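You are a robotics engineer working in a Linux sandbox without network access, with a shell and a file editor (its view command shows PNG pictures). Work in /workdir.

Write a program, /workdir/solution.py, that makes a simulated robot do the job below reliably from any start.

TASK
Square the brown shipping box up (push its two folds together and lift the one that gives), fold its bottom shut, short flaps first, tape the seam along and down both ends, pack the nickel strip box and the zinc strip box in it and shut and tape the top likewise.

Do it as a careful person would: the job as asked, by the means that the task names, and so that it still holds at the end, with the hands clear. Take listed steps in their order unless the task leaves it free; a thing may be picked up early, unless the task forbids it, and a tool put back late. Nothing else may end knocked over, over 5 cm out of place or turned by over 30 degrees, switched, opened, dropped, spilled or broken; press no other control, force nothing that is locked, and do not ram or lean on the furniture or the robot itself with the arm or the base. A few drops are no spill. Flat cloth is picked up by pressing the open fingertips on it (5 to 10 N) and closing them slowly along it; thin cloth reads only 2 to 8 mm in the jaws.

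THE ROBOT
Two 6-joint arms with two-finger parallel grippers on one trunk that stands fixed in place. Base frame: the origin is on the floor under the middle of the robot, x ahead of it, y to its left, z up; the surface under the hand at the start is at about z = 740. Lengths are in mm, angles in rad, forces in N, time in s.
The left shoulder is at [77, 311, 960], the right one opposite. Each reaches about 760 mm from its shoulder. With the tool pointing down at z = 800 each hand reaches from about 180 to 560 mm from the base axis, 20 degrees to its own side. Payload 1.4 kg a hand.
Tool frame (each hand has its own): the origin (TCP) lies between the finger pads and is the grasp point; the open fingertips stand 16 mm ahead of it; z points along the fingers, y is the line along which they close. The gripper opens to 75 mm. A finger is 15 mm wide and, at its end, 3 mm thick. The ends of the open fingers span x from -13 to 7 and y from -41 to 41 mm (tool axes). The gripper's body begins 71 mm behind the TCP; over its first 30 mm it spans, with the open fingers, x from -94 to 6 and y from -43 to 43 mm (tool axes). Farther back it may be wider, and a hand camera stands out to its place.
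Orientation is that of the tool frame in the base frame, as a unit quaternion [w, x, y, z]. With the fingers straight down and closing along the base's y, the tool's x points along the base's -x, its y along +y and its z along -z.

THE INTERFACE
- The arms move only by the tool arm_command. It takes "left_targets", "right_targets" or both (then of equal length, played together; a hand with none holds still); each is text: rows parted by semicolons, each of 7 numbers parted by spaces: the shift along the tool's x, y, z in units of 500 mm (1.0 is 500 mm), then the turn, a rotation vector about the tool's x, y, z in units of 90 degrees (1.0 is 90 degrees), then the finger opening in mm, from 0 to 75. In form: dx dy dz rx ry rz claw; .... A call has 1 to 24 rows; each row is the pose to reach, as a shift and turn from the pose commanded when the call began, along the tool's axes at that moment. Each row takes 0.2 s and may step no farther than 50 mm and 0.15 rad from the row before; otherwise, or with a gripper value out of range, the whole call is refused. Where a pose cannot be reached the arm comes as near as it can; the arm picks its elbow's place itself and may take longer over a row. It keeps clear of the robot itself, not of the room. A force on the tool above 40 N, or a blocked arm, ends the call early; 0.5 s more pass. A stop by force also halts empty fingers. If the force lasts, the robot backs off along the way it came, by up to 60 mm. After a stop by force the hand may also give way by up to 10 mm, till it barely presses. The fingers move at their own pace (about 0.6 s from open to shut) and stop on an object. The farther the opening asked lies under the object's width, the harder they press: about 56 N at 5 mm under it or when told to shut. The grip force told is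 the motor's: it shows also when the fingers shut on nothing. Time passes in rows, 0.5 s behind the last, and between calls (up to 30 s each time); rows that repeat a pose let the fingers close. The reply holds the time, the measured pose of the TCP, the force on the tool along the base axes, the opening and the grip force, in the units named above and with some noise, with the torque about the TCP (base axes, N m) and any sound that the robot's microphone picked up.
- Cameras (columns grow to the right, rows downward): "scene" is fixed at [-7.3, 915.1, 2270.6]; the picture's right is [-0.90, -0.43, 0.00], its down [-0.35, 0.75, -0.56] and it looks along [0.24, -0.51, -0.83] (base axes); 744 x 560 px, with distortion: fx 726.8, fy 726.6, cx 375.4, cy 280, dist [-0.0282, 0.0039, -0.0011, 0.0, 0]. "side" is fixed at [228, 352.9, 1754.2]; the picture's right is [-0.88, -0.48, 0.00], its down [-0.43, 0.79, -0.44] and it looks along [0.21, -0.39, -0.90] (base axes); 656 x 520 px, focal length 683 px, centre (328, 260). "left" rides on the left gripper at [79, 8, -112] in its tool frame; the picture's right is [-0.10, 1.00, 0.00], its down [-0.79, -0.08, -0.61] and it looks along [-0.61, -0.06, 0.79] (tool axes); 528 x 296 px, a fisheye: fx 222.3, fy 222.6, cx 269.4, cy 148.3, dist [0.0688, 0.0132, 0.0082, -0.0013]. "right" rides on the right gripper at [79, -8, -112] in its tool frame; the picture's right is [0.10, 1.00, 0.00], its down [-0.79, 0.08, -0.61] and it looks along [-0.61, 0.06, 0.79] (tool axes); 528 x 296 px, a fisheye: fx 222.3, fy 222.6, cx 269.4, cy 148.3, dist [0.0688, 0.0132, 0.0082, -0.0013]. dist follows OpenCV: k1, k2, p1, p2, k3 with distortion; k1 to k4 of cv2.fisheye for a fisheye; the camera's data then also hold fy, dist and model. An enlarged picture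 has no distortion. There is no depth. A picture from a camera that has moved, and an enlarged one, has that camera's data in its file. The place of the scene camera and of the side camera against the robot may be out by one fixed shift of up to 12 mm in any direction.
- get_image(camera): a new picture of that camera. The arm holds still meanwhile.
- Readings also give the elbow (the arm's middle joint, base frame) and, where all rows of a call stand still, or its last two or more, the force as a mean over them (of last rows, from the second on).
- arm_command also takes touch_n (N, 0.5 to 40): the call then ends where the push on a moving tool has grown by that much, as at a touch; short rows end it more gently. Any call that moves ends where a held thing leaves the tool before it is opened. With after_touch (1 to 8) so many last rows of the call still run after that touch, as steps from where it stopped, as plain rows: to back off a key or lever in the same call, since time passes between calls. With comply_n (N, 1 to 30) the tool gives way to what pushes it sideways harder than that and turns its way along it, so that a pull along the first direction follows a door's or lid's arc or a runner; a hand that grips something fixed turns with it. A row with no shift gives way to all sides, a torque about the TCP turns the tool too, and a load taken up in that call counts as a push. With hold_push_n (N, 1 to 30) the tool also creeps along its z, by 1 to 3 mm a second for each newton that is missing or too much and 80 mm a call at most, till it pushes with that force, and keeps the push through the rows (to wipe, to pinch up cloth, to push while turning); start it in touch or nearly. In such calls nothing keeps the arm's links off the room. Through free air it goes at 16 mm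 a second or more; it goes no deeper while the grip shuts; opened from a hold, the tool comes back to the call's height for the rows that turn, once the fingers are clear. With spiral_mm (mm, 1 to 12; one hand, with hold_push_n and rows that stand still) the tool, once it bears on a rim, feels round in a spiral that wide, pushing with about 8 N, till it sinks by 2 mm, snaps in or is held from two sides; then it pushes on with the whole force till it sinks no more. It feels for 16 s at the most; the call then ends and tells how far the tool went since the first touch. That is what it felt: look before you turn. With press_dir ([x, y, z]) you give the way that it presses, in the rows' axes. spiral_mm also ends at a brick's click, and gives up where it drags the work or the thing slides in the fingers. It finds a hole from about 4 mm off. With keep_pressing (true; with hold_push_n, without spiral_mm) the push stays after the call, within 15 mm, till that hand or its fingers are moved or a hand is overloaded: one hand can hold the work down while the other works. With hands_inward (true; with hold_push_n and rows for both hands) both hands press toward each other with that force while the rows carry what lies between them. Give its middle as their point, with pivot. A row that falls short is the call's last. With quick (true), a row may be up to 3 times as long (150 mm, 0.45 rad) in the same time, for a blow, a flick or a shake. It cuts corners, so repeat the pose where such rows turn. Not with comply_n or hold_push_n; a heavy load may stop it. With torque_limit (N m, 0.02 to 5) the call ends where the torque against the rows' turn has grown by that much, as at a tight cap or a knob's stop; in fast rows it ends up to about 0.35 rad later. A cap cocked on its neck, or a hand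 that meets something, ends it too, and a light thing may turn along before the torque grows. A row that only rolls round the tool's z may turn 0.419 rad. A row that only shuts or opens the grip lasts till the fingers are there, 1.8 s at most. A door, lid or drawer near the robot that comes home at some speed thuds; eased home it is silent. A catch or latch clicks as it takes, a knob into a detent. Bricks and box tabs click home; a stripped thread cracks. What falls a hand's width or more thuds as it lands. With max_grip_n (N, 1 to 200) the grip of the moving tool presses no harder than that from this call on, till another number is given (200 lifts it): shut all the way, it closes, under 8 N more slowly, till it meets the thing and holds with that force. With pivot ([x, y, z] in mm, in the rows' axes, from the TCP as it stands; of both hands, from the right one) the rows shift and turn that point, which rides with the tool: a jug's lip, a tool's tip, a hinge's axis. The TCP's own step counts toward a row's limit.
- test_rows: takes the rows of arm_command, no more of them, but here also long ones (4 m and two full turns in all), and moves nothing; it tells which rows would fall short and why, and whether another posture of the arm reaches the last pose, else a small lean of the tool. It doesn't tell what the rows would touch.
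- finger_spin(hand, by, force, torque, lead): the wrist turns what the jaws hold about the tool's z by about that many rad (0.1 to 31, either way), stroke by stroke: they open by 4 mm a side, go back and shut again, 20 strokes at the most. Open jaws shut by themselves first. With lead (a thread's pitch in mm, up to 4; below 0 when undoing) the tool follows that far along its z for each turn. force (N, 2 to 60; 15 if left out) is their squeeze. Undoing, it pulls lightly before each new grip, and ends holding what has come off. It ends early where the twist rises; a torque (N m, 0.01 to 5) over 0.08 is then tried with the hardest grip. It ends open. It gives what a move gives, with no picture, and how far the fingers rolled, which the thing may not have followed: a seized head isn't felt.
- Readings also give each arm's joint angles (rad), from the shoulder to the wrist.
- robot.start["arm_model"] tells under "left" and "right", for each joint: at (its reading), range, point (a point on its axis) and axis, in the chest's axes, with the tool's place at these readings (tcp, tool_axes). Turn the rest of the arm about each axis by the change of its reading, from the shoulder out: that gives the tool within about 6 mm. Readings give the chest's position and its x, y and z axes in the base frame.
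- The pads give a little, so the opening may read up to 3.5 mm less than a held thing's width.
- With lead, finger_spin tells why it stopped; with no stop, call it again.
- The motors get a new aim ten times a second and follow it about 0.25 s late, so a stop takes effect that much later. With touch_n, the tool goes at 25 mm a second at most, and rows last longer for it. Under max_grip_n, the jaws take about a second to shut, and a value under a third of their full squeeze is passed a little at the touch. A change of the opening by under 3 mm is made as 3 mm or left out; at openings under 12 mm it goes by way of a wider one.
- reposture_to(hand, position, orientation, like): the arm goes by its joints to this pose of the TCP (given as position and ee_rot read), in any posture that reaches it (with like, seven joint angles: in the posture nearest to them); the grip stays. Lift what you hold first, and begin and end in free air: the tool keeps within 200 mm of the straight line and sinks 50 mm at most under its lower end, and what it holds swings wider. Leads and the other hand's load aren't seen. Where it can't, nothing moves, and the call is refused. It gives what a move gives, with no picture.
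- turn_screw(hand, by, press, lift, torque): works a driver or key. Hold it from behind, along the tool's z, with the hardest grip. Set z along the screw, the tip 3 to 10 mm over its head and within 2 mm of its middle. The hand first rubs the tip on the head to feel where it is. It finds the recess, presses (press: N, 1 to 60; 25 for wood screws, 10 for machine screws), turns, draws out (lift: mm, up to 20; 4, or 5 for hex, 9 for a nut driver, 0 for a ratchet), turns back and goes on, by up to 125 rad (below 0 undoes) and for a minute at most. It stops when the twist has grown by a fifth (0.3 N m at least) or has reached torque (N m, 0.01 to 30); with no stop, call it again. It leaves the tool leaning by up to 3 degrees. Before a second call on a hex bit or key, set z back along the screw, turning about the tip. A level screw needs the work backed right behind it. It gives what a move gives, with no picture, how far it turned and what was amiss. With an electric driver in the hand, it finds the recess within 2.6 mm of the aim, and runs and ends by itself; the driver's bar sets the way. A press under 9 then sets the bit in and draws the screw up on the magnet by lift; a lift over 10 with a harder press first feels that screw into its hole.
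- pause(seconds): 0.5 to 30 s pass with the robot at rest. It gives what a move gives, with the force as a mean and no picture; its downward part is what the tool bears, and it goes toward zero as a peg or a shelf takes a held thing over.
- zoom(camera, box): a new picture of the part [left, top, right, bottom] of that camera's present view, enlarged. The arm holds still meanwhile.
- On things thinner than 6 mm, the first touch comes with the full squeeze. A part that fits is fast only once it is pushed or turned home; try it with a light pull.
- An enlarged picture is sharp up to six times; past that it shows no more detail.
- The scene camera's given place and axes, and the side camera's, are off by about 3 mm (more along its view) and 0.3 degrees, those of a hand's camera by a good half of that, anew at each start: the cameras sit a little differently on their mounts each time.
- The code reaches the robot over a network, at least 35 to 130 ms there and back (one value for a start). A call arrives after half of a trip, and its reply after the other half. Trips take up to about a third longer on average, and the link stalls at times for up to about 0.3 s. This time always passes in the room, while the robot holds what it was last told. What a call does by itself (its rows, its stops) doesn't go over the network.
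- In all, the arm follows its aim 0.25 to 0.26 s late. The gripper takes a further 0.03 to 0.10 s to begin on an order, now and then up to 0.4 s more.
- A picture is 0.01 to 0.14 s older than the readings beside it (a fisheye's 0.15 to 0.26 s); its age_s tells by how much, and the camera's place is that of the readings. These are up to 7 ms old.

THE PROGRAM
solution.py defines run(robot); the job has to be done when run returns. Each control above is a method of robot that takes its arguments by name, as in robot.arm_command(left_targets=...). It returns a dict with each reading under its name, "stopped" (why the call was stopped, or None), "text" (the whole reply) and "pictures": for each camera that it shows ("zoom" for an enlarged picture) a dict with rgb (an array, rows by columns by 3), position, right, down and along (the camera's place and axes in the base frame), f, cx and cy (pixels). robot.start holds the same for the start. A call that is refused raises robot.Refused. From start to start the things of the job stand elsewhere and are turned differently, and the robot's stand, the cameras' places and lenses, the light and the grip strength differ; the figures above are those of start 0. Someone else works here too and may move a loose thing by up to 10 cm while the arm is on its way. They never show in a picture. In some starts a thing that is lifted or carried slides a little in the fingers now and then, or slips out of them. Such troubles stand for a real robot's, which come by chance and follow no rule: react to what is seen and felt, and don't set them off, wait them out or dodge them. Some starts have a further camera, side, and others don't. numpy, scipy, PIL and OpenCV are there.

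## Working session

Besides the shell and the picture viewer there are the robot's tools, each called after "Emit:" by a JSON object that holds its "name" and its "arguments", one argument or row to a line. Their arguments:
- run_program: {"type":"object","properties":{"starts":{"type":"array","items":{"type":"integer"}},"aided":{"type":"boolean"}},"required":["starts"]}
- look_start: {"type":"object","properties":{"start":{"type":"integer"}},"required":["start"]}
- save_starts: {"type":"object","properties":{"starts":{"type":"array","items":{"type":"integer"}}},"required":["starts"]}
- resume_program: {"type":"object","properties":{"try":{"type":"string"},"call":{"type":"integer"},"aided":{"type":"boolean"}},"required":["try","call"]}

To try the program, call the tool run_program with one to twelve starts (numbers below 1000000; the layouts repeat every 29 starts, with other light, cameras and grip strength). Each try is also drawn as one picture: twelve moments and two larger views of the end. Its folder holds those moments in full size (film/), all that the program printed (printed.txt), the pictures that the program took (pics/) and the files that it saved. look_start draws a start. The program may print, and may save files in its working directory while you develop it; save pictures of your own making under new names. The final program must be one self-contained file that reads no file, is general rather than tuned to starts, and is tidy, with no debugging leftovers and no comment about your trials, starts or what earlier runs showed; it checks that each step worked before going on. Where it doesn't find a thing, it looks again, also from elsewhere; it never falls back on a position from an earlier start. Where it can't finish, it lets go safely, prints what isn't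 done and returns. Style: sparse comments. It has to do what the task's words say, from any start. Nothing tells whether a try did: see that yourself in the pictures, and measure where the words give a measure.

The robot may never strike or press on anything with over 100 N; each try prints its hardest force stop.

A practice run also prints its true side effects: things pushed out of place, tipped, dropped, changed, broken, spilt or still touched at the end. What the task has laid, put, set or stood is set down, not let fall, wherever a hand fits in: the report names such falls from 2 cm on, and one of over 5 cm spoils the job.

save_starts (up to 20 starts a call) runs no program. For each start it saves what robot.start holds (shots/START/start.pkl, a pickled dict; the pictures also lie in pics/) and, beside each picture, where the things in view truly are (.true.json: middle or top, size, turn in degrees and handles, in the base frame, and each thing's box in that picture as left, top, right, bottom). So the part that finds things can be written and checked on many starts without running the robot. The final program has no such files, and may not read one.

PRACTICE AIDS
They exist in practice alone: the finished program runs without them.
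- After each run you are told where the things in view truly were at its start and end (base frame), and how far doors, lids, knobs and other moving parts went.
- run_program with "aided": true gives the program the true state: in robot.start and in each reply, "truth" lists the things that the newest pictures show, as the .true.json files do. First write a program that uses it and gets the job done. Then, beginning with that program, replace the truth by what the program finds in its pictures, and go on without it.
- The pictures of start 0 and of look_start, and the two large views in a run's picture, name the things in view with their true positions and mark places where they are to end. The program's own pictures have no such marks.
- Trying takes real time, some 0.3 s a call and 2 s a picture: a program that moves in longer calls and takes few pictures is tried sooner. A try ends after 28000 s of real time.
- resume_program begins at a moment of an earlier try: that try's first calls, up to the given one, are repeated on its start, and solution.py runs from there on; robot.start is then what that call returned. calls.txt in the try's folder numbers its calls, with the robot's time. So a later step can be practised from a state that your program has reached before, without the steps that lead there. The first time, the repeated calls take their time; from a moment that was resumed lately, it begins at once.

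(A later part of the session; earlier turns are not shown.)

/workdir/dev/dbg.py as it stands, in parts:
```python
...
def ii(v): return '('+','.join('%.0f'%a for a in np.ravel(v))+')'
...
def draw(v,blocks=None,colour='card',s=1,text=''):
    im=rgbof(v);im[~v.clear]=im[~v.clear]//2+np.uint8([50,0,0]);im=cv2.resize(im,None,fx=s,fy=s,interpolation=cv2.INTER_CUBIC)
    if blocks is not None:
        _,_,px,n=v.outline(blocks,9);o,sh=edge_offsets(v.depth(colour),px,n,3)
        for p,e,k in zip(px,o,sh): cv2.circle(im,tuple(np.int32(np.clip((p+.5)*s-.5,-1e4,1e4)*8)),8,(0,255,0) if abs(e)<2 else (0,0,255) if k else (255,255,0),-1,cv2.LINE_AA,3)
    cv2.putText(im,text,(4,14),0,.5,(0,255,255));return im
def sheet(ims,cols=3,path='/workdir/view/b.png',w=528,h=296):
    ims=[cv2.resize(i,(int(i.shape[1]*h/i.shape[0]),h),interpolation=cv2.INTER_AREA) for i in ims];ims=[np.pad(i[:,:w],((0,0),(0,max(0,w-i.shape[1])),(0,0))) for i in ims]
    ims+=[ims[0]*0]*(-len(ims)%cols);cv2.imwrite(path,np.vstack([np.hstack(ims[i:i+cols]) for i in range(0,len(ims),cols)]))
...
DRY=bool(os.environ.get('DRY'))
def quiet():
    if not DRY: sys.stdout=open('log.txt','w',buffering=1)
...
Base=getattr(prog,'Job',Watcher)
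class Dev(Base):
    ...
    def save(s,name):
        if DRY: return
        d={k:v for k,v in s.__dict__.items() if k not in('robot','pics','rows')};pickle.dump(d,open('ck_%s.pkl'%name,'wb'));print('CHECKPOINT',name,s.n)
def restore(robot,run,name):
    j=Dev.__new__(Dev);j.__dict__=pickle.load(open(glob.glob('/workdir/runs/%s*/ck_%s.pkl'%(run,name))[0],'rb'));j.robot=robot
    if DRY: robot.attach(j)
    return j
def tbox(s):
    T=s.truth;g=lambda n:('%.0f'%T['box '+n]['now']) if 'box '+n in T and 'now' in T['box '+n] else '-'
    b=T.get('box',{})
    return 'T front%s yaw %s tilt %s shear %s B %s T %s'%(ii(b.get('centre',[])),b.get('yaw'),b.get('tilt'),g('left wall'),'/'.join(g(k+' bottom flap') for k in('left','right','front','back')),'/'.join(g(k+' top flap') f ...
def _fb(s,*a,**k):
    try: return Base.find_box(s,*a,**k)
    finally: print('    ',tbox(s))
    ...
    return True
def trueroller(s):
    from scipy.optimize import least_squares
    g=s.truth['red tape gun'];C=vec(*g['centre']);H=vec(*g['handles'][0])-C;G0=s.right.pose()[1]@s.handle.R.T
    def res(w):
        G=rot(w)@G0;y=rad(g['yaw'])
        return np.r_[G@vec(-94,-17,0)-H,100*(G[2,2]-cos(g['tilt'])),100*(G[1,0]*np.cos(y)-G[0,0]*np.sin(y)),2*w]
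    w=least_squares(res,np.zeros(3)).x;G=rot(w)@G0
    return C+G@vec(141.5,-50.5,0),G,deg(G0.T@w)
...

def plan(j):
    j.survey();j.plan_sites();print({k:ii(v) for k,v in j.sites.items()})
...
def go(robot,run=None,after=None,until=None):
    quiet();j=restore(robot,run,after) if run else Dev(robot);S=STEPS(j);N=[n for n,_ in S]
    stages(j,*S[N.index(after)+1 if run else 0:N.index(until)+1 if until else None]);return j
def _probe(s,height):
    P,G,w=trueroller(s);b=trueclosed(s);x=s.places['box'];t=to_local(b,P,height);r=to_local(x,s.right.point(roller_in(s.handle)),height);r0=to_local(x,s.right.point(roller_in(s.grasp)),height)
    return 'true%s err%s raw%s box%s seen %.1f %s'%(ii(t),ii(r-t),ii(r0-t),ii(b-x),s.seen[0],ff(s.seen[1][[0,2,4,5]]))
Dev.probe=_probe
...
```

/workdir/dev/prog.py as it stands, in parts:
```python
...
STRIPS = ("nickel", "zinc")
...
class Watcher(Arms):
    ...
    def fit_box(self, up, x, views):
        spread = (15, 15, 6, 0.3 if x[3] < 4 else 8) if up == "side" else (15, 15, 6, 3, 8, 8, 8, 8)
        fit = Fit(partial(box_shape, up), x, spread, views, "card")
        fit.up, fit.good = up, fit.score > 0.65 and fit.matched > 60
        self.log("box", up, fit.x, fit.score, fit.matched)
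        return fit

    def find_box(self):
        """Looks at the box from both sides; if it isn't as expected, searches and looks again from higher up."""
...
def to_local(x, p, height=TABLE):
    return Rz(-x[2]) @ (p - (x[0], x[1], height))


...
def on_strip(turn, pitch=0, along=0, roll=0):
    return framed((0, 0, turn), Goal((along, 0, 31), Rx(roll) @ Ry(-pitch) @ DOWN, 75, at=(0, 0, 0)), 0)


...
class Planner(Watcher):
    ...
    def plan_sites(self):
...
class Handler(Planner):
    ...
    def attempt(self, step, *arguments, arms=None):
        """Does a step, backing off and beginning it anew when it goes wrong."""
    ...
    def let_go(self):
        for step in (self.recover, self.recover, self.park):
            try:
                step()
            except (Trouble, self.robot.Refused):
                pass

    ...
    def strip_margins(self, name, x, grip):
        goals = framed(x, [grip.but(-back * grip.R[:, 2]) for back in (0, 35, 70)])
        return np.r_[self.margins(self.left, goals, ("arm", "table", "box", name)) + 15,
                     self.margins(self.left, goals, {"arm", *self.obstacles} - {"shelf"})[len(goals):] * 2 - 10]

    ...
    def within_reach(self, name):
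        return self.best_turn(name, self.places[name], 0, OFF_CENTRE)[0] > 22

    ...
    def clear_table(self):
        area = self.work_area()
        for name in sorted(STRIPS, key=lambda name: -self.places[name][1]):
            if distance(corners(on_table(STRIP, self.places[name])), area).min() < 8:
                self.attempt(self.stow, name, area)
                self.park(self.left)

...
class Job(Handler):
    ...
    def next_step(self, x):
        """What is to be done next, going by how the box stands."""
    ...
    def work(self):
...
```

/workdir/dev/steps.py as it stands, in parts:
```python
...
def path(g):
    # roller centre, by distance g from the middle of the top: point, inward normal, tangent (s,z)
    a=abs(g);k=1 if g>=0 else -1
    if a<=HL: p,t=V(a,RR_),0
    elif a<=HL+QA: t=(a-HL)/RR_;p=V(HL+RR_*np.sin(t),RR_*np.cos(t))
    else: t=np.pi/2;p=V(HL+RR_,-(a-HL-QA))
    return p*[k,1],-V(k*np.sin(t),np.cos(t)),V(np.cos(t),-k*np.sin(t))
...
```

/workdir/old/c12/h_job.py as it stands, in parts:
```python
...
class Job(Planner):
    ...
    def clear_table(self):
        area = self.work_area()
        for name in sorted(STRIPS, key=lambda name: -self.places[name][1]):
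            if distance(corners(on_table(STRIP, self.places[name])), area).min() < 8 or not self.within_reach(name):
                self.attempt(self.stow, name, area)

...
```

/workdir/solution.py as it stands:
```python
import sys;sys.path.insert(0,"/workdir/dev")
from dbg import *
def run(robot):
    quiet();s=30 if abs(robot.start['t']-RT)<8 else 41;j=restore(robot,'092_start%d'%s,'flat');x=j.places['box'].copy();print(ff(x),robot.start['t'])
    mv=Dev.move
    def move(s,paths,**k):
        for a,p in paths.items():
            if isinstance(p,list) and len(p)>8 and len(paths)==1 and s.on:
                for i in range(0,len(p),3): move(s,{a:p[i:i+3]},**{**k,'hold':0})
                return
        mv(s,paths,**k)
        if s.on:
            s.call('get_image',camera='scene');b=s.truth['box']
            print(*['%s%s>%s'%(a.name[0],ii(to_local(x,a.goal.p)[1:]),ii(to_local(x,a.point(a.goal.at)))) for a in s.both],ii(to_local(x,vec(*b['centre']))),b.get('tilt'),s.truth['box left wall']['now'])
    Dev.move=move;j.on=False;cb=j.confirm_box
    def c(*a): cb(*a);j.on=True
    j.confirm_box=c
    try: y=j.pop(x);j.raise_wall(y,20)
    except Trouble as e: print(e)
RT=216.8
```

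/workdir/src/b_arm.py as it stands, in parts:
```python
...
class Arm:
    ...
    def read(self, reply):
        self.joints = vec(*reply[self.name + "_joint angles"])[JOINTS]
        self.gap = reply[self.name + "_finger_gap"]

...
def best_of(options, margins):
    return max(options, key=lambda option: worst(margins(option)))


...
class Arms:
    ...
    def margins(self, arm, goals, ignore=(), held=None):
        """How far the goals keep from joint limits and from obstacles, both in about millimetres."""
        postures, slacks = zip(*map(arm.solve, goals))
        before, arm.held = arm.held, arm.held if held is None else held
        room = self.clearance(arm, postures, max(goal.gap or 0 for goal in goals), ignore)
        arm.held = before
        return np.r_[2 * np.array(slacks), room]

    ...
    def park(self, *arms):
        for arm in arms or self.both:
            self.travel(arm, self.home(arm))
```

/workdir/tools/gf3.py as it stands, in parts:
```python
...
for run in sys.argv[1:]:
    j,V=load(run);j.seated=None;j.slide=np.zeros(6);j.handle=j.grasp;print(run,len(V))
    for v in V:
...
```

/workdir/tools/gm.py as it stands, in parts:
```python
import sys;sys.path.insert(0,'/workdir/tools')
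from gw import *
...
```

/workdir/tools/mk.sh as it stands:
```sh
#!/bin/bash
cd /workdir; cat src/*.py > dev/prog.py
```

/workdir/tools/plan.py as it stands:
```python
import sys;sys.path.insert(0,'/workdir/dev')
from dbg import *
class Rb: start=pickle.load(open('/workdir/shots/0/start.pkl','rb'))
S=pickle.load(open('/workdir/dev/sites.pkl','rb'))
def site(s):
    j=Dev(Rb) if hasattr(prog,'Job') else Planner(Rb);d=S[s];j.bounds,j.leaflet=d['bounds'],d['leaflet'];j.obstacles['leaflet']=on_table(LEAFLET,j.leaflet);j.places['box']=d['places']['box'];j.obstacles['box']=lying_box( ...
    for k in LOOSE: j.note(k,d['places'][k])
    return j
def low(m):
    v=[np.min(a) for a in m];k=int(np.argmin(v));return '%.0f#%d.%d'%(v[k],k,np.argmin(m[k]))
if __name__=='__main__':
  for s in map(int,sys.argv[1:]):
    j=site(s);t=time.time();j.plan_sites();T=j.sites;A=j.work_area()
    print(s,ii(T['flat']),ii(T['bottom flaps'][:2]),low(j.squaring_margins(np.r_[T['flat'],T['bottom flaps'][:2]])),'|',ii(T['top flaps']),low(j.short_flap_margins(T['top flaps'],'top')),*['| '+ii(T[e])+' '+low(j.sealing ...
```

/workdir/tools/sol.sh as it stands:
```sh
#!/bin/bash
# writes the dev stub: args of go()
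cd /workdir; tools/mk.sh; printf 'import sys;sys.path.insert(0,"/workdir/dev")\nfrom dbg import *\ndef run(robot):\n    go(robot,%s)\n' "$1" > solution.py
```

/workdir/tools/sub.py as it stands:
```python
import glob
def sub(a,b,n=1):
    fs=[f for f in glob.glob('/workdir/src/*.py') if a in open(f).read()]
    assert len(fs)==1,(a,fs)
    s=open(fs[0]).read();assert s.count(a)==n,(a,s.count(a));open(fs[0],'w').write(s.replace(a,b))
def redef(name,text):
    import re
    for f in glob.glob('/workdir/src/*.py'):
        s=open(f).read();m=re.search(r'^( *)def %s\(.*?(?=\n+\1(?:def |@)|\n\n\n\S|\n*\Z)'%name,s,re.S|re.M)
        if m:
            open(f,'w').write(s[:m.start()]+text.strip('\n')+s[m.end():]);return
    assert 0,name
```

```bash
cd /workdir; cat > /tmp/e3.py <<'E'
import sys;sys.path.insert(0,'/workdir/tools')
from sub import *
sub('''        return np.r_[self.margins(self.left, goals, ("arm", "table", "box", name)) + 15,''','''        return np.r_[self.margins(self.left, goals, ("arm", "table", name, "box")[:3 + (self.up == "side")]) + 15,''')
s=open('/workdir/dev/dbg.py').read()
a=s.index('def _fb(');b=s.index('def trueroller')
s=s[:a]+'''class Stop(Exception): pass
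def _fb(s):
    if s.n>getattr(s,'n0',-1): s.save('%d'%s.n)
    try: return Base.find_box(s)
    finally: print('    ',tbox(s))
def _fit(s,up,x,views):
    f=Base.fit_box(s,up,x,views)
    if not DRY and f.score>getattr(s,'bestfit',{}).get(s.n,0):
        s.bestfit={s.n:f.score};sheet([draw(v,f.blocks,text='%d %.2f'%(s.n,f.score)) for v in views],3,'fit_%04d.jpg'%s.n)
    return f
def _ns(s,x):
    st=Base.next_step(s,x)
    if st and UNTIL and (st[0].__name__+' '+s.up).startswith(UNTIL[0]): raise Stop
    return st
UNTIL=[]
Dev.find_box=_fb;Dev.fit_box=_fit;Dev.next_step=_ns
'''+s[b:]
s=s.replace('s.handle','s.right.grip')
a=s.index('def plan(j)');b=s.index('def _probe')
s=s[:a]+'''def go(robot,run=None,ck=None,until=None):
    quiet();j=restore(robot,run,ck) if run else Dev(robot);UNTIL[:]=[until] if until else [];j.n0=j.n
    try:
        if not run: j.attempt(j.survey);j.plan_sites();print({k:ii(v) for k,v in j.sites.items()})
        j.work();j.attempt(j.return_gun);j.park();print('DONE',tbox(j))
    except Stop: print('STOPPED')
    except Trouble as e: print('FAILED',e,tbox(j));j.save('fail');j.let_go()
    except Exception:
        import traceback;print('FAILED CRASH',traceback.format_exc()[-900:]);j.save('fail')
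    return j
'''+s[b:]
s=s.replace("def _probe(s,height):\n","def _probe(s,height):\n    if 'box' not in s.truth: return ''\n").replace("print('CHECKPOINT',name,s.n)","print('CK',name)")
s=s.replace("r=to_local(x,s.right.point","r=to_local(x,s.right.point")
s=s.replace("ii(b-x)","ii(b-x[:3])")
open('/workdir/dev/dbg.py','w').write(s)
E
python3 /tmp/e3.py; sed -i 's/j\.handle/j.right.grip/; s/RIM\[j.box_shape.keywords\[.end.\]\]/RIM[j.up]/' tools/gw.py; sed -i "s/lying_box(j.places\['box'\])/box_shape('side',j.places['box'])/" tools/plan.py; cat tools/dry.py; tools/sol.sh ""; cat > /tmp/t.py <<'E'
import sys;sys.path.insert(0,'/workdir/tools')
from plan import *
for s in S:
    j=site(s);o=[]
    for name in STRIPS:
        x=j.places[name]
        m=lambda option:[j.strip_margins(name,x,on_strip(*option)),40-abs(option[1])/2-abs(option[3])*.8]
        op=best_of(product((0,180),(0,10,-10,20,-18,30),[0],(0,10,-10,18,-18)),m)
        o+=[ii(x),j.within_reach(name),op,'%.0f'%m(op)[0].min()]
    print(s,*o)
E
python3 /tmp/t.py
```

```text
import os,sys;os.environ['DRY']='1';sys.path[:0]=['/workdir/dev','/workdir']
from mot2 import *
class Dry:
    dry=1;Refused=Exception
    def attach(s,b): s.b=b;s.start=dict(b.r);s.start.pop('truth',None)
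    def reply(s):
        r={'stopped':None,'t':0,'text':''}
        for h in(s.b.L,s.b.R):
            p,R=h.chain.fk(h.qd);n=h.name
            r.update({n+'_position':p,n+'_ee_rot':R2q(R),n+'_joint angles':np.insert(h.qd,2,0),n+'_force':[0,0,0],n+'_torque':[0,0,0],n+'_finger_gap':h.claw,n+'_grasp_force':0})
        return r
    def arm_command(s,**k): return s.reply()
    def pause(s,**k): return s.reply()
    def get_image(s,camera): return {'pictures':{camera:s.b.cams.get(camera)}}
    def zoom(s,**k): return {'pictures':{'zoom':None}}
import solution
solution.run(Dry())
0 (347,118,106) True (180, 0, 0, 0) 90 (541,119,28) False (0, 20, 0, 0) 51
1 (236,174,-59) False (0, -10, 0, -10) 32 (372,180,-52) True (0, 0, 0, 0) 62
2 (370,113,147) True (180, 0, 0, 0) 82 (560,111,104) False (180, 10, 0, 10) 39
3 (305,58,-115) True (0, 0, 0, 0) 51 (501,96,38) True (0, 10, 0, 0) 45
4 (266,150,-128) False (180, -10, 0, 0) 42 (485,115,0) True (0, 10, 0, 0) 45
5 (318,72,49) True (0, 0, 0, 0) 79 (506,42,75) False (180, 0, 0, 10) 33
6 (376,110,-90) True (0, 0, 0, 0) 86 (595,261,125) False (180, 10, 0, 10) 36
7 (425,120,-4) True (0, 0, 0, 0) 63 (568,70,-123) False (0, 0, 0, 10) 31
8 (273,173,99) True (180, 0, 0, 0) 53 (386,233,-80) True (0, 0, 0, 0) 62
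9 (337,114,86) True (180, 0, 0, 0) 56 (448,142,105) True (180, 0, 0, 0) 50
10 (375,137,-178) True (180, 0, 0, 0) 78 (552,120,119) False (180, 20, 0, 0) 46
11 (367,61,-10) True (0, 0, 0, 0) 67 (499,-3,87) False (180, 10, 0, 10) 41
12 (296,288,-137) False (180, 0, 0, 0) 51 (416,156,-145) True (180, 0, 0, 0) 81
13 (559,193,-63) False (0, 20, 0, 0) 53 (347,111,79) True (180, 0, 0, 0) 93
14 (315,91,-105) True (0, 0, 0, 0) 73 (475,106,25) True (0, 0, 0, 0) 40
15 (325,116,-85) True (0, 0, 0, 0) 34 (441,130,43) True (0, 0, 0, 0) 71
16 (320,-17,-84) True (0, 0, 0, 0) 67 (466,39,180) True (180, 10, 0, 0) 51
17 (386,150,-178) True (180, 0, 0, 0) 58 (522,220,-171) True (180, 10, 0, 0) 63
18 (290,216,47) True (0, 0, 0, 0) 49 (484,154,33) True (0, 0, 0, 0) 41
19 (236,193,-93) False (180, 0, 0, 18) 33 (343,91,113) True (180, 0, 0, 0) 86
20 (385,60,132) True (180, 0, 0, 0) 45 (522,92,55) True (0, 0, 0, -10) 60
21 (352,198,-94) True (0, 0, 0, 0) 100 (549,197,-50) False (0, 10, 0, 0) 36
22 (383,121,-70) True (0, 0, 0, 0) 53 (523,72,117) False (180, 20, 0, 0) 54
23 (292,145,-126) True (180, 0, 0, 0) 57 (420,80,-166) True (180, 0, 0, 0) 67
24 (372,90,-105) True (0, 0, 0, 0) 86 (591,84,-124) False (0, 0, 0, 18) 48
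25 (421,101,-37) True (0, 0, 0, 0) 50 (554,59,-63) False (0, 30, 0, 0) 54
26 (361,136,115) True (180, 0, 0, 0) 53 (473,180,133) True (180, 0, 0, 0) 56
27 (527,87,-67) False (0, 20, 0, 0) 46 (340,127,61) True (0, 0, 0, 0) 81
28 (282,12,85) True (180, 0, 0, 0) 54 (525,29,-172) False (180, 20, 0, 0) 35
```

```bash
cd /workdir; python3 - <<'E'
import sys;sys.path.insert(0,'/workdir/tools')
from sub import *
sub('''area).min() < 8:
                self.attempt''','''area).min() < 8 or not self.within_reach(name):
                self.attempt''')
E
tools/sol.sh ""
```

```text
(no output)
```

Emit:
{"name": "run_program", "arguments": {
  "starts": [30,34,41,48,51,56],
  "aided": true
}}

```text
start 30: the program ran to its end; ended at 655 s after 313 calls; force stops 0; side effects: none; picture: runs/095_start30/film.png
truly, at the start (base frame, mm): brown shipping box middle [293.0, -8.0, 742.0], turned -67.0 degrees; nickel strip box middle [236.0, 174.0, 758.0], turned -59.0 degrees; brown shipping box inside top [257.0, -24.0, 813.0], turned -67.0 degrees; zinc strip box middle [372.0, 180.0, 758.0], turned -52.0 degrees; brown shipping box left wall middle [282.0, 19.0, 748.0], turned to 2.0 degrees (shut 90.0, open 0.0); brown shipping box left bottom flap middle [210.0, -11.0, 748.0], turned to 0.0 degrees (shut 90.0, open 0.0); brown shipping box front bottom flap middle [219.0, -40.0, 742.0], turned to 0.0 degrees (shut 90.0, open 0.0); brown shipping box back wall middle [349.0, -137.0, 751.0], turned to 178.0 degrees (shut 90.0, open 0.0); brown shipping box back bottom flap middle [274.0, -169.0, 751.0], turned to 0.0 degrees (shut 90.0, open 0.0); brown shipping box left top flap middle [353.0, 50.0, 748.0], turned to 0.0 degrees (shut 90.0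, open 0.0); brown shipping box front top flap middle [368.0, 24.0, 742.0], turned to 0.0 degrees (shut 90.0, open 0.0); brown shipping box right wall middle [361.0, -165.0, 744.0], turned to 2.0 degrees (shut 90.0, open 0.0); brown shipping box right bottom flap middle [289.0, -195.0, 744.0], turned to -0.0 degrees (shut 90.0, open 0.0); brown shipping box back top flap middle [423.0, -105.0, 751.0], turned to 0.0 degrees (shut 90.0, open 0.0); brown shipping box right top flap middle [432.0, -134.0, 744.0], turned to -0.0 degrees (shut 90.0, open 0.0); red tape gun middle [375.0, -344.0, 769.0], turned 6.0 degrees
truly, at the end (base frame, mm): brown shipping box middle [389.0, -70.0, 856.0], turned -177.0 degrees; nickel strip box middle [215.0, 231.0, 758.0], turned 1.0 degrees; brown shipping box inside top [392.0, -141.0, 896.0], turned -177.0 degrees; zinc strip box middle [529.0, 221.0, 758.0], turned 91.0 degrees; brown shipping box back bottom flap middle [390.0, -213.0, 938.0], turned to 0.4 degrees (shut 90.0, open 0.0); brown shipping box right bottom flap middle [323.0, -147.0, 901.0], turned to 85.4 degrees (shut 90.0, open 0.0); brown shipping box back wall middle [390.0, -213.0, 856.0], turned to 92.7 degrees (shut 90.0, open 0.0); brown shipping box right wall middle [288.0, -147.0, 856.0], turned to 87.3 degrees (shut 90.0, open 0.0); red tape gun middle [375.0, -344.0, 769.0], turned 6.0 degrees; brown shipping box left bottom flap middle [455.0, -137.0, 901.0], turned to 85.0 degrees (shut 90.0, open 0.0); brown shipping box back top flap middle [390.0, -213.0, 775.0], turned to 0.9 degrees (shut 90.0, open 0.0); brown shipping box front bottom flap middle [389.0, -70.0, 938.0], turned to 1.2 degrees (shut 90.0, open 0.0); brown shipping box right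 top flap middle [288.0, -147.0, 779.0], turned to 0.0 degrees (shut 90.0, open 0.0); brown shipping box left wall middle [491.0, -136.0, 856.0], turned to 87.3 degrees (shut 90.0, open 0.0); brown shipping box front top flap middle [389.0, -70.0, 775.0], turned to 1.1 degrees (shut 90.0, open 0.0); brown shipping box left top flap middle [491.0, -136.0, 779.0], turned to 0.0 degrees (shut 90.0, open 0.0)
truly, parts that move: brown shipping box left wall turns from 90 (shut) to 0 (open) degrees: 2 at the start, 2 to 135 on the way, 87.3 at the end; brown shipping box left bottom flap turns from 90 (shut) to 0 (open) degrees: 0 at the start, 0 to 141.9 on the way, 85 at the end; brown shipping box front bottom flap turns from 90 (shut) to 0 (open) degrees: 0 at the start, -1 to 1.3 on the way, 1.2 at the end; brown shipping box back wall turns from 90 (shut) to 0 (open) degrees: 178 at the start, 45 to 178 on the way, 92.7 at the end; brown shipping box back bottom flap turns from 90 (shut) to 0 (open) degrees: 0 at the start, -2.8 to 0.9 on the way, 0.4 at the end; brown shipping box left top flap turns from 90 (shut) to 0 (open) degrees: 0 at the start, 0 to 0 on the way, 0 at the end; brown shipping box front top flap turns from 90 (shut) to 0 (open) degrees: 0 at the start, 0 to 3.4 on the way, 1.1 at the end; brown shipping box right wall turns from 90 (shut) to 0 (open) degrees: 2 at the start, 2 to 135 on the way, 87.3 at the end

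start 34: the program ran to its end; ended at 1924 s after 1023 calls; force stops 0; side effects: none; picture: runs/095_start34/film.png
truly, at the start (base frame, mm): brown shipping box middle [412.0, -162.0, 742.0], turned -74.0 degrees; nickel strip box middle [318.0, 72.0, 758.0], turned 49.0 degrees; brown shipping box inside top [374.0, -173.0, 813.0], turned -74.0 degrees; zinc strip box middle [506.0, 42.0, 758.0], turned 75.0 degrees; brown shipping box left bottom flap middle [329.0, -155.0, 748.0], turned to 0.0 degrees (shut 90.0, open 0.0); brown shipping box front bottom flap middle [334.0, -185.0, 742.0], turned to 0.0 degrees (shut 90.0, open 0.0); brown shipping box left wall middle [403.0, -133.0, 748.0], turned to 2.0 degrees (shut 90.0, open 0.0); brown shipping box back bottom flap middle [373.0, -319.0, 751.0], turned to 0.0 degrees (shut 90.0, open 0.0); brown shipping box back wall middle [451.0, -296.0, 751.0], turned to 178.0 degrees (shut 90.0, open 0.0); brown shipping box right bottom flap middle [386.0, -347.0, 744.0], turned to -0.0 degrees (shut 90.0, open 0.0); brown shipping box right wall middle [460.0, -325.0, 744.0], turned to 2.0 degrees (shut 90.0, open 0.0); brown shipping box left top flap middle [477.0, -111.0, 748.0], turned to 0.0 degrees (shut 90.0, open 0.0); brown shipping box front top flap middle [490.0, -139.0, 742.0], turned to 0.0 degrees (shut 90.0, open 0.0); brown shipping box back top flap middle [529.0, -273.0, 751.0], turned to 0.0 degrees (shut 90.0, open 0.0); brown shipping box right top flap middle [534.0, -303.0, 744.0], turned to -0.0 degrees (shut 90.0, open 0.0); box leaflet middle [673.0, -155.0, 873.0], turned -85.0 degrees
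truly, at the end (base frame, mm): brown shipping box middle [401.0, -11.0, 787.0], turned 10.0 degrees; nickel strip box middle [428.0, -70.0, 764.0], turned -80.0 degrees; brown shipping box inside top [413.0, -82.0, 748.0], turned 10.0 degrees; zinc strip box middle [377.0, -86.0, 765.0], turned -80.0 degrees; brown shipping box left top flap middle [348.0, -93.0, 829.0], turned to 90.0 degrees (shut 90.0, open 0.0); brown shipping box back top flap middle [420.0, -117.0, 833.0], turned to 90.1 degrees (shut 90.0, open 0.0); brown shipping box back wall middle [426.0, -153.0, 787.0], turned to 90.2 degrees (shut 90.0, open 0.0); brown shipping box left wall middle [313.0, -99.0, 787.0], turned to 89.8 degrees (shut 90.0, open 0.0); brown shipping box front top flap middle [407.0, -46.0, 833.0], turned to 90.3 degrees (shut 90.0, open 0.0); red tape gun middle [449.0, -525.0, 769.0], turned -1.0 degrees; brown shipping box left bottom flap middle [348.0, -93.0, 745.0], turned to 89.7 degrees (shut 90.0, open 0.0); brown shipping box back bottom flap middle [420.0, -117.0, 742.0], turned to 90.0 degrees (shut 90.0, open 0.0); brown shipping box right top flap middle [479.0, -71.0, 829.0], turned to 90.0 degrees (shut 90.0, open 0.0); brown shipping box front bottom flap middle [407.0, -46.0, 742.0], turned to 90.0 degrees (shut 90.0, open 0.0); brown shipping box right wall middle [514.0, -65.0, 787.0], turned to 89.8 degrees (shut 90.0, open 0.0)
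truly, parts that move: brown shipping box left bottom flap turns from 90 (shut) to 0 (open) degrees: 0 at the start, 0 to 142.2 on the way, 89.7 at the end; brown shipping box front bottom flap turns from 90 (shut) to 0 (open) degrees: 0 at the start, -0.7 to 90.3 on the way, 90 at the end; brown shipping box left wall turns from 90 (shut) to 0 (open) degrees: 2 at the start, 2 to 135 on the way, 89.8 at the end; brown shipping box back bottom flap turns from 90 (shut) to 0 (open) degrees: 0 at the start, -3 to 90.4 on the way, 90 at the end; brown shipping box back wall turns from 90 (shut) to 0 (open) degrees: 178 at the start, 45 to 178 on the way, 90.2 at the end; brown shipping box right bottom flap turns from 90 (shut) to 0 (open) degrees: -0 at the start, -0 to 144.1 on the way, 89.7 at the end; brown shipping box right wall turns from 90 (shut) to 0 (open) degrees: 2 at the start, 2 to 135 on the way, 89.8 at the end; brown shipping box left top flap turns from 90 (shut) to 0 (open) degrees: 0 at the start, 0 to 129.4 on the way, 90 at the end

start 41: the program ran to its end; ended at 1559 s after 821 calls; force stops 0; side effects: none; picture: runs/095_start41/film.png
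truly, at the start (base frame, mm): brown shipping box middle [350.0, -5.0, 742.0], turned -90.0 degrees; nickel strip box middle [296.0, 288.0, 758.0], turned -137.0 degrees; brown shipping box inside top [310.0, -5.0, 813.0], turned -90.0 degrees; zinc strip box middle [416.0, 156.0, 758.0], turned -145.0 degrees; brown shipping box front bottom flap middle [269.0, -5.0, 742.0], turned to 0.0 degrees (shut 90.0, open 0.0); brown shipping box left bottom flap middle [273.0, 25.0, 748.0], turned to 0.0 degrees (shut 90.0, open 0.0); brown shipping box left wall middle [350.0, 25.0, 748.0], turned to 2.0 degrees (shut 90.0, open 0.0); brown shipping box back bottom flap middle [269.0, -145.0, 751.0], turned to 0.0 degrees (shut 90.0, open 0.0); brown shipping box back wall middle [350.0, -145.0, 751.0], turned to 178.0 degrees (shut 90.0, open 0.0); brown shipping box right bottom flap middle [273.0, -175.0, 744.0], turned to -0.0 degrees (shut 90.0, open 0.0); brown shipping box right wall middle [350.0, -175.0, 744.0], turned to 2.0 degrees (shut 90.0, open 0.0); brown shipping box left top flap middle [427.0, 25.0, 748.0], turned to 0.0 degrees (shut 90.0, open 0.0); brown shipping box front top flap middle [431.0, -5.0, 742.0], turned to 0.0 degrees (shut 90.0, open 0.0); brown shipping box back top flap middle [431.0, -145.0, 751.0], turned to 0.0 degrees (shut 90.0, open 0.0); brown shipping box right top flap middle [428.0, -175.0, 744.0], turned to -0.0 degrees (shut 90.0, open 0.0); red tape gun middle [389.0, -388.0, 769.0], turned 5.0 degrees
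truly, at the end (base frame, mm): brown shipping box middle [411.0, -14.0, 787.0], turned 10.0 degrees; nickel strip box middle [458.0, -70.0, 765.0], turned 109.0 degrees; zinc strip box middle [390.0, -87.0, 765.0], turned 98.0 degrees; red tape gun middle [401.0, -376.0, 769.0], turned 1.0 degrees; brown shipping box left top flap middle [358.0, -96.0, 829.0], turned to 89.7 degrees (shut 90.0, open 0.0); brown shipping box back top flap middle [430.0, -120.0, 833.0], turned to 90.0 degrees (shut 90.0, open 0.0); brown shipping box left wall middle [323.0, -102.0, 787.0], turned to 89.8 degrees (shut 90.0, open 0.0); brown shipping box back wall middle [436.0, -155.0, 787.0], turned to 90.2 degrees (shut 90.0, open 0.0); brown shipping box front top flap middle [417.0, -49.0, 833.0], turned to 90.0 degrees (shut 90.0, open 0.0); brown shipping box left bottom flap middle [358.0, -96.0, 745.0], turned to 89.7 degrees (shut 90.0, open 0.0); brown shipping box back bottom flap middle [430.0, -120.0, 742.0], turned to 90.0 degrees (shut 90.0, open 0.0); brown shipping box right top flap middle [489.0, -73.0, 829.0], turned to 89.7 degrees (shut 90.0, open 0.0); brown shipping box front bottom flap middle [417.0, -49.0, 742.0], turned to 90.0 degrees (shut 90.0, open 0.0); brown shipping box right wall middle [524.0, -68.0, 787.0], turned to 89.8 degrees (shut 90.0, open 0.0)
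truly, parts that move: brown shipping box front bottom flap turns from 90 (shut) to 0 (open) degrees: 0 at the start, -1.5 to 90.3 on the way, 90 at the end; brown shipping box left bottom flap turns from 90 (shut) to 0 (open) degrees: 0 at the start, 0 to 140.9 on the way, 89.7 at the end; brown shipping box left wall turns from 90 (shut) to 0 (open) degrees: 2 at the start, 2 to 135 on the way, 89.8 at the end; brown shipping box back bottom flap turns from 90 (shut) to 0 (open) degrees: 0 at the start, -2.5 to 90.4 on the way, 90 at the end; brown shipping box back wall turns from 90 (shut) to 0 (open) degrees: 178 at the start, 45 to 178 on the way, 90.2 at the end; brown shipping box right bottom flap turns from 90 (shut) to 0 (open) degrees: -0 at the start, -0 to 143.5 on the way, 89.7 at the end; brown shipping box right wall turns from 90 (shut) to 0 (open) degrees: 2 at the start, 2 to 135 on the way, 89.8 at the end; brown shipping box left top flap turns from 90 (shut) to 0 (open) degrees: 0 at the start, 0 to 129.3 on the way, 89.7 at the end

start 48: the program ran to its end; ended at 2846 s after 1479 calls; force stops 6, the hardest at 40 N; side effects: none; picture: runs/095_start48/film.png
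truly, at the start (base frame, mm): brown shipping box middle [372.0, -94.0, 742.0], turned -93.0 degrees; nickel strip box middle [236.0, 194.0, 758.0], turned -93.0 degrees; brown shipping box inside top [332.0, -92.0, 813.0], turned -93.0 degrees; zinc strip box middle [343.0, 91.0, 758.0], turned 113.0 degrees; brown shipping box left bottom flap middle [296.0, -61.0, 748.0], turned to 0.0 degrees (shut 90.0, open 0.0); brown shipping box front bottom flap middle [291.0, -90.0, 742.0], turned to 0.0 degrees (shut 90.0, open 0.0); brown shipping box left wall middle [373.0, -64.0, 748.0], turned to 2.0 degrees (shut 90.0, open 0.0); brown shipping box back bottom flap middle [284.0, -230.0, 751.0], turned to 0.0 degrees (shut 90.0, open 0.0); brown shipping box left top flap middle [451.0, -68.0, 748.0], turned to 0.0 degrees (shut 90.0, open 0.0); brown shipping box back wall middle [366.0, -234.0, 751.0], turned to 178.0 degrees (shut 90.0, open 0.0); brown shipping box right bottom flap middle [287.0, -260.0, 744.0], turned to -0.0 degrees (shut 90.0, open 0.0); brown shipping box right wall middle [364.0, -264.0, 744.0], turned to 2.0 degrees (shut 90.0, open 0.0); brown shipping box front top flap middle [453.0, -98.0, 742.0], turned to 0.0 degrees (shut 90.0, open 0.0); brown shipping box back top flap middle [447.0, -238.0, 751.0], turned to 0.0 degrees (shut 90.0, open 0.0); brown shipping box right top flap middle [442.0, -267.0, 744.0], turned to -0.0 degrees (shut 90.0, open 0.0); box leaflet middle [626.0, -102.0, 873.0], turned -82.0 degrees
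truly, at the end (base frame, mm): brown shipping box middle [347.0, 19.0, 787.0], turned -177.0 degrees; nickel strip box middle [330.0, 91.0, 764.0], turned 93.0 degrees; brown shipping box inside top [344.0, 90.0, 748.0], turned -177.0 degrees; zinc strip box middle [384.0, 88.0, 765.0], turned -87.0 degrees; brown shipping box back top flap middle [340.0, 134.0, 855.0], turned to 52.9 degrees (shut 90.0, open 0.0); brown shipping box back wall middle [339.0, 162.0, 787.0], turned to 90.4 degrees (shut 90.0, open 0.0); brown shipping box right top flap middle [277.0, 87.0, 831.0], turned to 87.2 degrees (shut 90.0, open 0.0); brown shipping box left top flap middle [409.0, 94.0, 831.0], turned to 87.2 degrees (shut 90.0, open 0.0); brown shipping box front top flap middle [346.0, 47.0, 855.0], turned to 52.9 degrees (shut 90.0, open 0.0); brown shipping box right wall middle [241.0, 85.0, 787.0], turned to 89.6 degrees (shut 90.0, open 0.0); brown shipping box back bottom flap middle [341.0, 126.0, 742.0], turned to 90.0 degrees (shut 90.0, open 0.0); brown shipping box left wall middle [445.0, 96.0, 787.0], turned to 89.6 degrees (shut 90.0, open 0.0); brown shipping box left bottom flap middle [409.0, 94.0, 745.0], turned to 89.7 degrees (shut 90.0, open 0.0); red tape gun middle [527.0, -483.0, 769.0], turned 15.0 degrees; brown shipping box front bottom flap middle [345.0, 54.0, 742.0], turned to 90.0 degrees (shut 90.0, open 0.0); box leaflet middle [629.0, -106.0, 873.0], turned -82.0 degrees
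truly, parts that move: brown shipping box left bottom flap turns from 90 (shut) to 0 (open) degrees: 0 at the start, 0 to 142.4 on the way, 89.7 at the end; brown shipping box front bottom flap turns from 90 (shut) to 0 (open) degrees: 0 at the start, -0.8 to 90.4 on the way, 90 at the end; brown shipping box left wall turns from 90 (shut) to 0 (open) degrees: 2 at the start, 2 to 135 on the way, 89.6 at the end; brown shipping box back bottom flap turns from 90 (shut) to 0 (open) degrees: 0 at the start, -2.1 to 90.4 on the way, 90 at the end; brown shipping box left top flap turns from 90 (shut) to 0 (open) degrees: 0 at the start, 0 to 129.3 on the way, 87.2 at the end; brown shipping box back wall turns from 90 (shut) to 0 (open) degrees: 178 at the start, 45 to 178 on the way, 90.4 at the end; brown shipping box right bottom flap turns from 90 (shut) to 0 (open) degrees: -0 at the start, -0 to 143.2 on the way, 89.7 at the end; brown shipping box right wall turns from 90 (shut) to 0 (open) degrees: 2 at the start, 2 to 135 on the way, 89.6 at the end

start 51: the program ran to its end; ended at 1349 s after 706 calls; force stops 0; side effects: none; picture: runs/095_start51/film.png
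truly, at the start (base frame, mm): brown shipping box middle [404.0, -117.0, 742.0], turned -92.0 degrees; nickel strip box middle [383.0, 121.0, 758.0], turned -70.0 degrees; brown shipping box inside top [364.0, -115.0, 813.0], turned -92.0 degrees; zinc strip box middle [523.0, 72.0, 758.0], turned 117.0 degrees; brown shipping box front bottom flap middle [323.0, -114.0, 742.0], turned to 0.0 degrees (shut 90.0, open 0.0); brown shipping box left bottom flap middle [328.0, -84.0, 748.0], turned to 0.0 degrees (shut 90.0, open 0.0); brown shipping box back bottom flap middle [317.0, -254.0, 751.0], turned to 0.0 degrees (shut 90.0, open 0.0); brown shipping box left wall middle [405.0, -87.0, 748.0], turned to 2.0 degrees (shut 90.0, open 0.0); brown shipping box back wall middle [399.0, -257.0, 751.0], turned to 178.0 degrees (shut 90.0, open 0.0); brown shipping box right bottom flap middle [320.0, -284.0, 744.0], turned to -0.0 degrees (shut 90.0, open 0.0); brown shipping box right wall middle [397.0, -287.0, 744.0], turned to 2.0 degrees (shut 90.0, open 0.0); brown shipping box left top flap middle [483.0, -90.0, 748.0], turned to 0.0 degrees (shut 90.0, open 0.0); brown shipping box front top flap middle [485.0, -120.0, 742.0], turned to 0.0 degrees (shut 90.0, open 0.0); brown shipping box back top flap middle [480.0, -260.0, 751.0], turned to 0.0 degrees (shut 90.0, open 0.0); brown shipping box right top flap middle [475.0, -290.0, 744.0], turned to -0.0 degrees (shut 90.0, open 0.0)
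truly, at the end (base frame, mm): brown shipping box middle [451.0, -97.0, 787.0], turned 2.0 degrees; nickel strip box middle [488.0, -166.0, 765.0], turned -89.0 degrees; brown shipping box inside top [453.0, -169.0, 748.0], turned 2.0 degrees; zinc strip box middle [417.0, -166.0, 765.0], turned 88.0 degrees; brown shipping box left top flap middle [387.0, -170.0, 829.0], turned to 90.0 degrees (shut 90.0, open 0.0); brown shipping box back top flap middle [454.0, -205.0, 833.0], turned to 90.1 degrees (shut 90.0, open 0.0); brown shipping box left wall middle [351.0, -172.0, 787.0], turned to 89.9 degrees (shut 90.0, open 0.0); brown shipping box back wall middle [455.0, -240.0, 787.0], turned to 90.1 degrees (shut 90.0, open 0.0); brown shipping box front top flap middle [452.0, -132.0, 833.0], turned to 90.3 degrees (shut 90.0, open 0.0); brown shipping box left bottom flap middle [387.0, -170.0, 745.0], turned to 89.7 degrees (shut 90.0, open 0.0); brown shipping box right top flap middle [519.0, -167.0, 829.0], turned to 90.0 degrees (shut 90.0, open 0.0); brown shipping box back bottom flap middle [454.0, -205.0, 742.0], turned to 90.0 degrees (shut 90.0, open 0.0); brown shipping box front bottom flap middle [452.0, -132.0, 742.0], turned to 90.0 degrees (shut 90.0, open 0.0); brown shipping box right wall middle [555.0, -166.0, 787.0], turned to 89.9 degrees (shut 90.0, open 0.0); red tape gun middle [577.0, -458.0, 769.0], turned -8.0 degrees
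truly, parts that move: brown shipping box front bottom flap turns from 90 (shut) to 0 (open) degrees: 0 at the start, -0.7 to 90.3 on the way, 90 at the end; brown shipping box left bottom flap turns from 90 (shut) to 0 (open) degrees: 0 at the start, 0 to 142.4 on the way, 89.7 at the end; brown shipping box back bottom flap turns from 90 (shut) to 0 (open) degrees: 0 at the start, -2.1 to 90.4 on the way, 90 at the end; brown shipping box left wall turns from 90 (shut) to 0 (open) degrees: 2 at the start, 2 to 135 on the way, 89.9 at the end; brown shipping box back wall turns from 90 (shut) to 0 (open) degrees: 178 at the start, 45 to 178 on the way, 90.1 at the end; brown shipping box right bottom flap turns from 90 (shut) to 0 (open) degrees: -0 at the start, -0 to 143.5 on the way, 89.7 at the end; brown shipping box right wall turns from 90 (shut) to 0 (open) degrees: 2 at the start, 2 to 135 on the way, 89.9 at the end; brown shipping box left top flap turns from 90 (shut) to 0 (open) degrees: 0 at the start, 0 to 129.4 on the way, 90 at the end

start 56: the program ran to its end; ended at 1521 s after 839 calls; force stops 0; side effects: none; picture: runs/095_start56/film.png
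truly, at the start (base frame, mm): brown shipping box middle [354.0, -149.0, 742.0], turned -67.0 degrees; nickel strip box middle [527.0, 87.0, 758.0], turned -67.0 degrees; brown shipping box inside top [318.0, -164.0, 813.0], turned -67.0 degrees; zinc strip box middle [340.0, 127.0, 758.0], turned 61.0 degrees; brown shipping box left wall middle [342.0, -121.0, 748.0], turned to 2.0 degrees (shut 90.0, open 0.0); brown shipping box left bottom flap middle [271.0, -151.0, 748.0], turned to 0.0 degrees (shut 90.0, open 0.0); brown shipping box front bottom flap middle [279.0, -180.0, 742.0], turned to 0.0 degrees (shut 90.0, open 0.0); brown shipping box back wall middle [409.0, -278.0, 751.0], turned to 178.0 degrees (shut 90.0, open 0.0); brown shipping box back bottom flap middle [334.0, -309.0, 751.0], turned to 0.0 degrees (shut 90.0, open 0.0); brown shipping box left top flap middle [414.0, -91.0, 748.0], turned to 0.0 degrees (shut 90.0, open 0.0); brown shipping box front top flap middle [429.0, -117.0, 742.0], turned to 0.0 degrees (shut 90.0, open 0.0); brown shipping box back top flap middle [483.0, -246.0, 751.0], turned to 0.0 degrees (shut 90.0, open 0.0); red tape gun middle [476.0, -471.0, 769.0], turned 2.0 degrees; box leaflet middle [701.0, -61.0, 873.0], turned -89.0 degrees
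truly, at the end (base frame, mm): brown shipping box middle [445.0, -193.0, 787.0], turned -174.0 degrees; nickel strip box middle [417.0, -129.0, 764.0], turned -84.0 degrees; brown shipping box inside top [438.0, -122.0, 748.0], turned -174.0 degrees; zinc strip box middle [472.0, -119.0, 765.0], turned -83.0 degrees; brown shipping box right top flap middle [372.0, -129.0, 829.0], turned to 90.0 degrees (shut 90.0, open 0.0); brown shipping box front top flap middle [442.0, -158.0, 833.0], turned to 90.3 degrees (shut 90.0, open 0.0); brown shipping box right wall middle [336.0, -133.0, 787.0], turned to 89.9 degrees (shut 90.0, open 0.0); brown shipping box back top flap middle [434.0, -86.0, 833.0], turned to 90.3 degrees (shut 90.0, open 0.0); brown shipping box left top flap middle [503.0, -115.0, 829.0], turned to 90.0 degrees (shut 90.0, open 0.0); brown shipping box front bottom flap middle [442.0, -158.0, 742.0], turned to 90.0 degrees (shut 90.0, open 0.0); red tape gun middle [499.0, -484.0, 769.0], turned 3.0 degrees; brown shipping box back wall middle [430.0, -51.0, 787.0], turned to 90.1 degrees (shut 90.0, open 0.0); brown shipping box back bottom flap middle [434.0, -86.0, 742.0], turned to 90.0 degrees (shut 90.0, open 0.0); brown shipping box left wall middle [539.0, -111.0, 787.0], turned to 89.9 degrees (shut 90.0, open 0.0); brown shipping box left bottom flap middle [503.0, -115.0, 745.0], turned to 89.7 degrees (shut 90.0, open 0.0)
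truly, parts that move: brown shipping box left wall turns from 90 (shut) to 0 (open) degrees: 2 at the start, 2 to 135 on the way, 89.9 at the end; brown shipping box left bottom flap turns from 90 (shut) to 0 (open) degrees: 0 at the start, 0 to 141.9 on the way, 89.7 at the end; brown shipping box front bottom flap turns from 90 (shut) to 0 (open) degrees: 0 at the start, -0.5 to 90.4 on the way, 90 at the end; brown shipping box back wall turns from 90 (shut) to 0 (open) degrees: 178 at the start, 45 to 178 on the way, 90.1 at the end; brown shipping box back bottom flap turns from 90 (shut) to 0 (open) degrees: 0 at the start, -2.7 to 90.4 on the way, 90 at the end; brown shipping box left top flap turns from 90 (shut) to 0 (open) degrees: 0 at the start, 0 to 129.3 on the way, 90 at the end; brown shipping box front top flap turns from 90 (shut) to 0 (open) degrees: 0 at the start, -2.7 to 90.3 on the way, 90.3 at the end; brown shipping box back top flap turns from 90 (shut) to 0 (open) degrees: 0 at the start, -1.2 to 90.3 on the way, 90.3 at the end
```

```bash
cd /workdir; cat > tools/s.sh <<'E'
#!/bin/bash
# one-paragraph summary per start
cd /workdir; n=${RUN:-$(ls -d runs/*/ | sort -V | tail -1 | sed 's#runs/##; s/_.*//')}
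for d in $(ls -d runs/${n}_* | sort -V); do echo -n "== $d: "; grep -E "STEP|TROUBLE|retry|FAILED|DONE|STOPPED|\*\* .*(stopped|thud|reach)" $d/log.txt | sed -E 's/^([0-9]+) STEP ([a-z_]+) (.).*/\1:\2/; s/ T front.*//; s/the commanded pose is now the measured one//; s/(reach [a-z]+).*: (the arm[^;]*).*/\1 \2/' | cut -c1-${W:-110} | uniq -f1 -c | sed -E 's/^ +1 //; s/^ +([0-9]+) /\1x /' | head -${N:-45} | tr '\n' '|'; echo; done
E
chmod +x tools/s.sh; sed -i 's/ | uniq -f1 -c | sed -E .s\/^ +1 \/\/; s\/^ +(\[0-9\]+) \/\\1x \/. / /' tools/s.sh; tools/s.sh
```

```text
== runs/095_start30: 49:drag|99:open_box|145:stand_up|164:fold_short|182:shift_box|199:shift_box|215:shift_box|231:shift_box|247:shift_box|263:shift_box|279:shift_box|295:shift_box|FAILED a step keeps failing|
== runs/095_start34: 49:drag|97:open_box|143:stand_up|161:fold_short|179:shift_box|195:seal|365:turn_over|375 **  stopped in row 2 (left hand): the arm was blocked; |375 TROUBLE a move was stopped: stopped in row 2 (left hand): the arm was blocked; |386:turn_over|396 **  stopped in row 2 (left hand): the arm was blocked; |396 TROUBLE a move was stopped: stopped in row 2 (left hand): the arm was blocked; |407:turn_over|417 **  stopped in row 2 (left hand): the arm was blocked; |417 TROUBLE a move was stopped: stopped in row 2 (left hand): the arm was blocked; |428:turn_over|473:pack|503:pack|534:pack|543:shift_box|560:fold_short|578:shift_box|594:shift_box|610:seal|794:seal|819 TROUBLE the gun has turned in the jaws|837:seal|DONE|
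== runs/095_start41: 49:drag|81:open_box|128:stand_up|147:fold_short|165:shift_box|181:seal|208 ** reach right the arm can't take that pose from this posture|381:turn_over|428:pack|477:pack|510:pack|519:shift_box|536:fold_short|554:shift_box|570:shift_box|586:seal|606 **  stopped in row 8 (left hand): the arm was blocked (hand on something outside); |606 TROUBLE a move was stopped: stopped in row 8 (left hand): the arm was blocked (hand on something outside);|617:seal|628 **  stopped in row 8 (left hand): the arm was blocked (hand on something outside); |628 TROUBLE a move was stopped: stopped in row 8 (left hand): the arm was blocked (hand on something outside);|639:seal|791 ** reach right the arm can't take that pose from this posture|DONE|
== runs/095_start48: 49:drag|56 retry the nickel is not in the left hand|65 retry the nickel is not in the left hand|74 TROUBLE the nickel is not in the left hand|83:drag|90 retry the nickel is not in the left hand|98 ** reach left the arm would meet the robot's body|141:open_box|171:stand_up|189:fold_short|207:shift_box|223:seal|381 TROUBLE no tape comes off the roll|399:seal|571:turn_over|616:pack|647:pack|676:pack|685:shift_box|701:fold_short|719:shift_box|735:shift_box|751:seal|824 ** reach left the arm would meet the robot's body|832 **  stopped in row 1 (right hand): the force on the tool passed its limit at 40 N (the readings are from a|832 retry a move was stopped: stopped in row 1 (right hand): the force on the tool passed its limit at 40 N (t|892 TROUBLE the roller has left the seam|912:seal|923 ** reach left the arm would meet the robot's body|931 **  stopped in row 1 (right hand): the force on the tool passed its limit at 40 N (the readings are from a|931 retry a move was stopped: stopped in row 1 (right hand): the force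 on the tool passed its limit at 40 N (t|984 TROUBLE no tape comes off the roll|1005:seal|1016 ** reach left the arm would meet the robot's body|1024 **  stopped in row 1 (right hand): the force on the tool passed its limit at 40 N (the readings are from |1024 retry a move was stopped: stopped in row 1 (right hand): the force on the tool passed its limit at 40 N (|1080 TROUBLE no tape comes off the roll|1100:seal|1111 ** reach left the arm would meet the robot's body|1119 **  stopped in row 1 (right hand): the force on the tool passed its limit at 40 N (the readings are from |1119 retry a move was stopped: stopped in row 1 (right hand): the force on the tool passed its limit at 40 N (|1178 TROUBLE no tape comes off the roll|1198:seal|1209 ** reach left the arm would meet the robot's body|1216 **  stopped in row 3 (right hand): the force on the tool passed its limit at 40 N (the readings are from |
== runs/095_start51: 49:drag|97:open_box|127:stand_up|145:fold_short|163:shift_box|179:shift_box|195:seal|360:turn_over|406:pack|436:pack|467:pack|476:shift_box|492:fold_short|510:shift_box|518 ** reach right the arm can't take that pose from this posture|527:shift_box|543:seal|DONE|
== runs/095_start56: 49:drag|81:drag|97:open_box|127:stand_up|145:fold_short|163:shift_box|179:seal|302 TROUBLE the roller has left the seam|320:seal|493:turn_over|539:pack|570:pack|599:pack|608:shift_box|624:fold_short|642:shift_box|658:shift_box|674:seal|DONE|
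```

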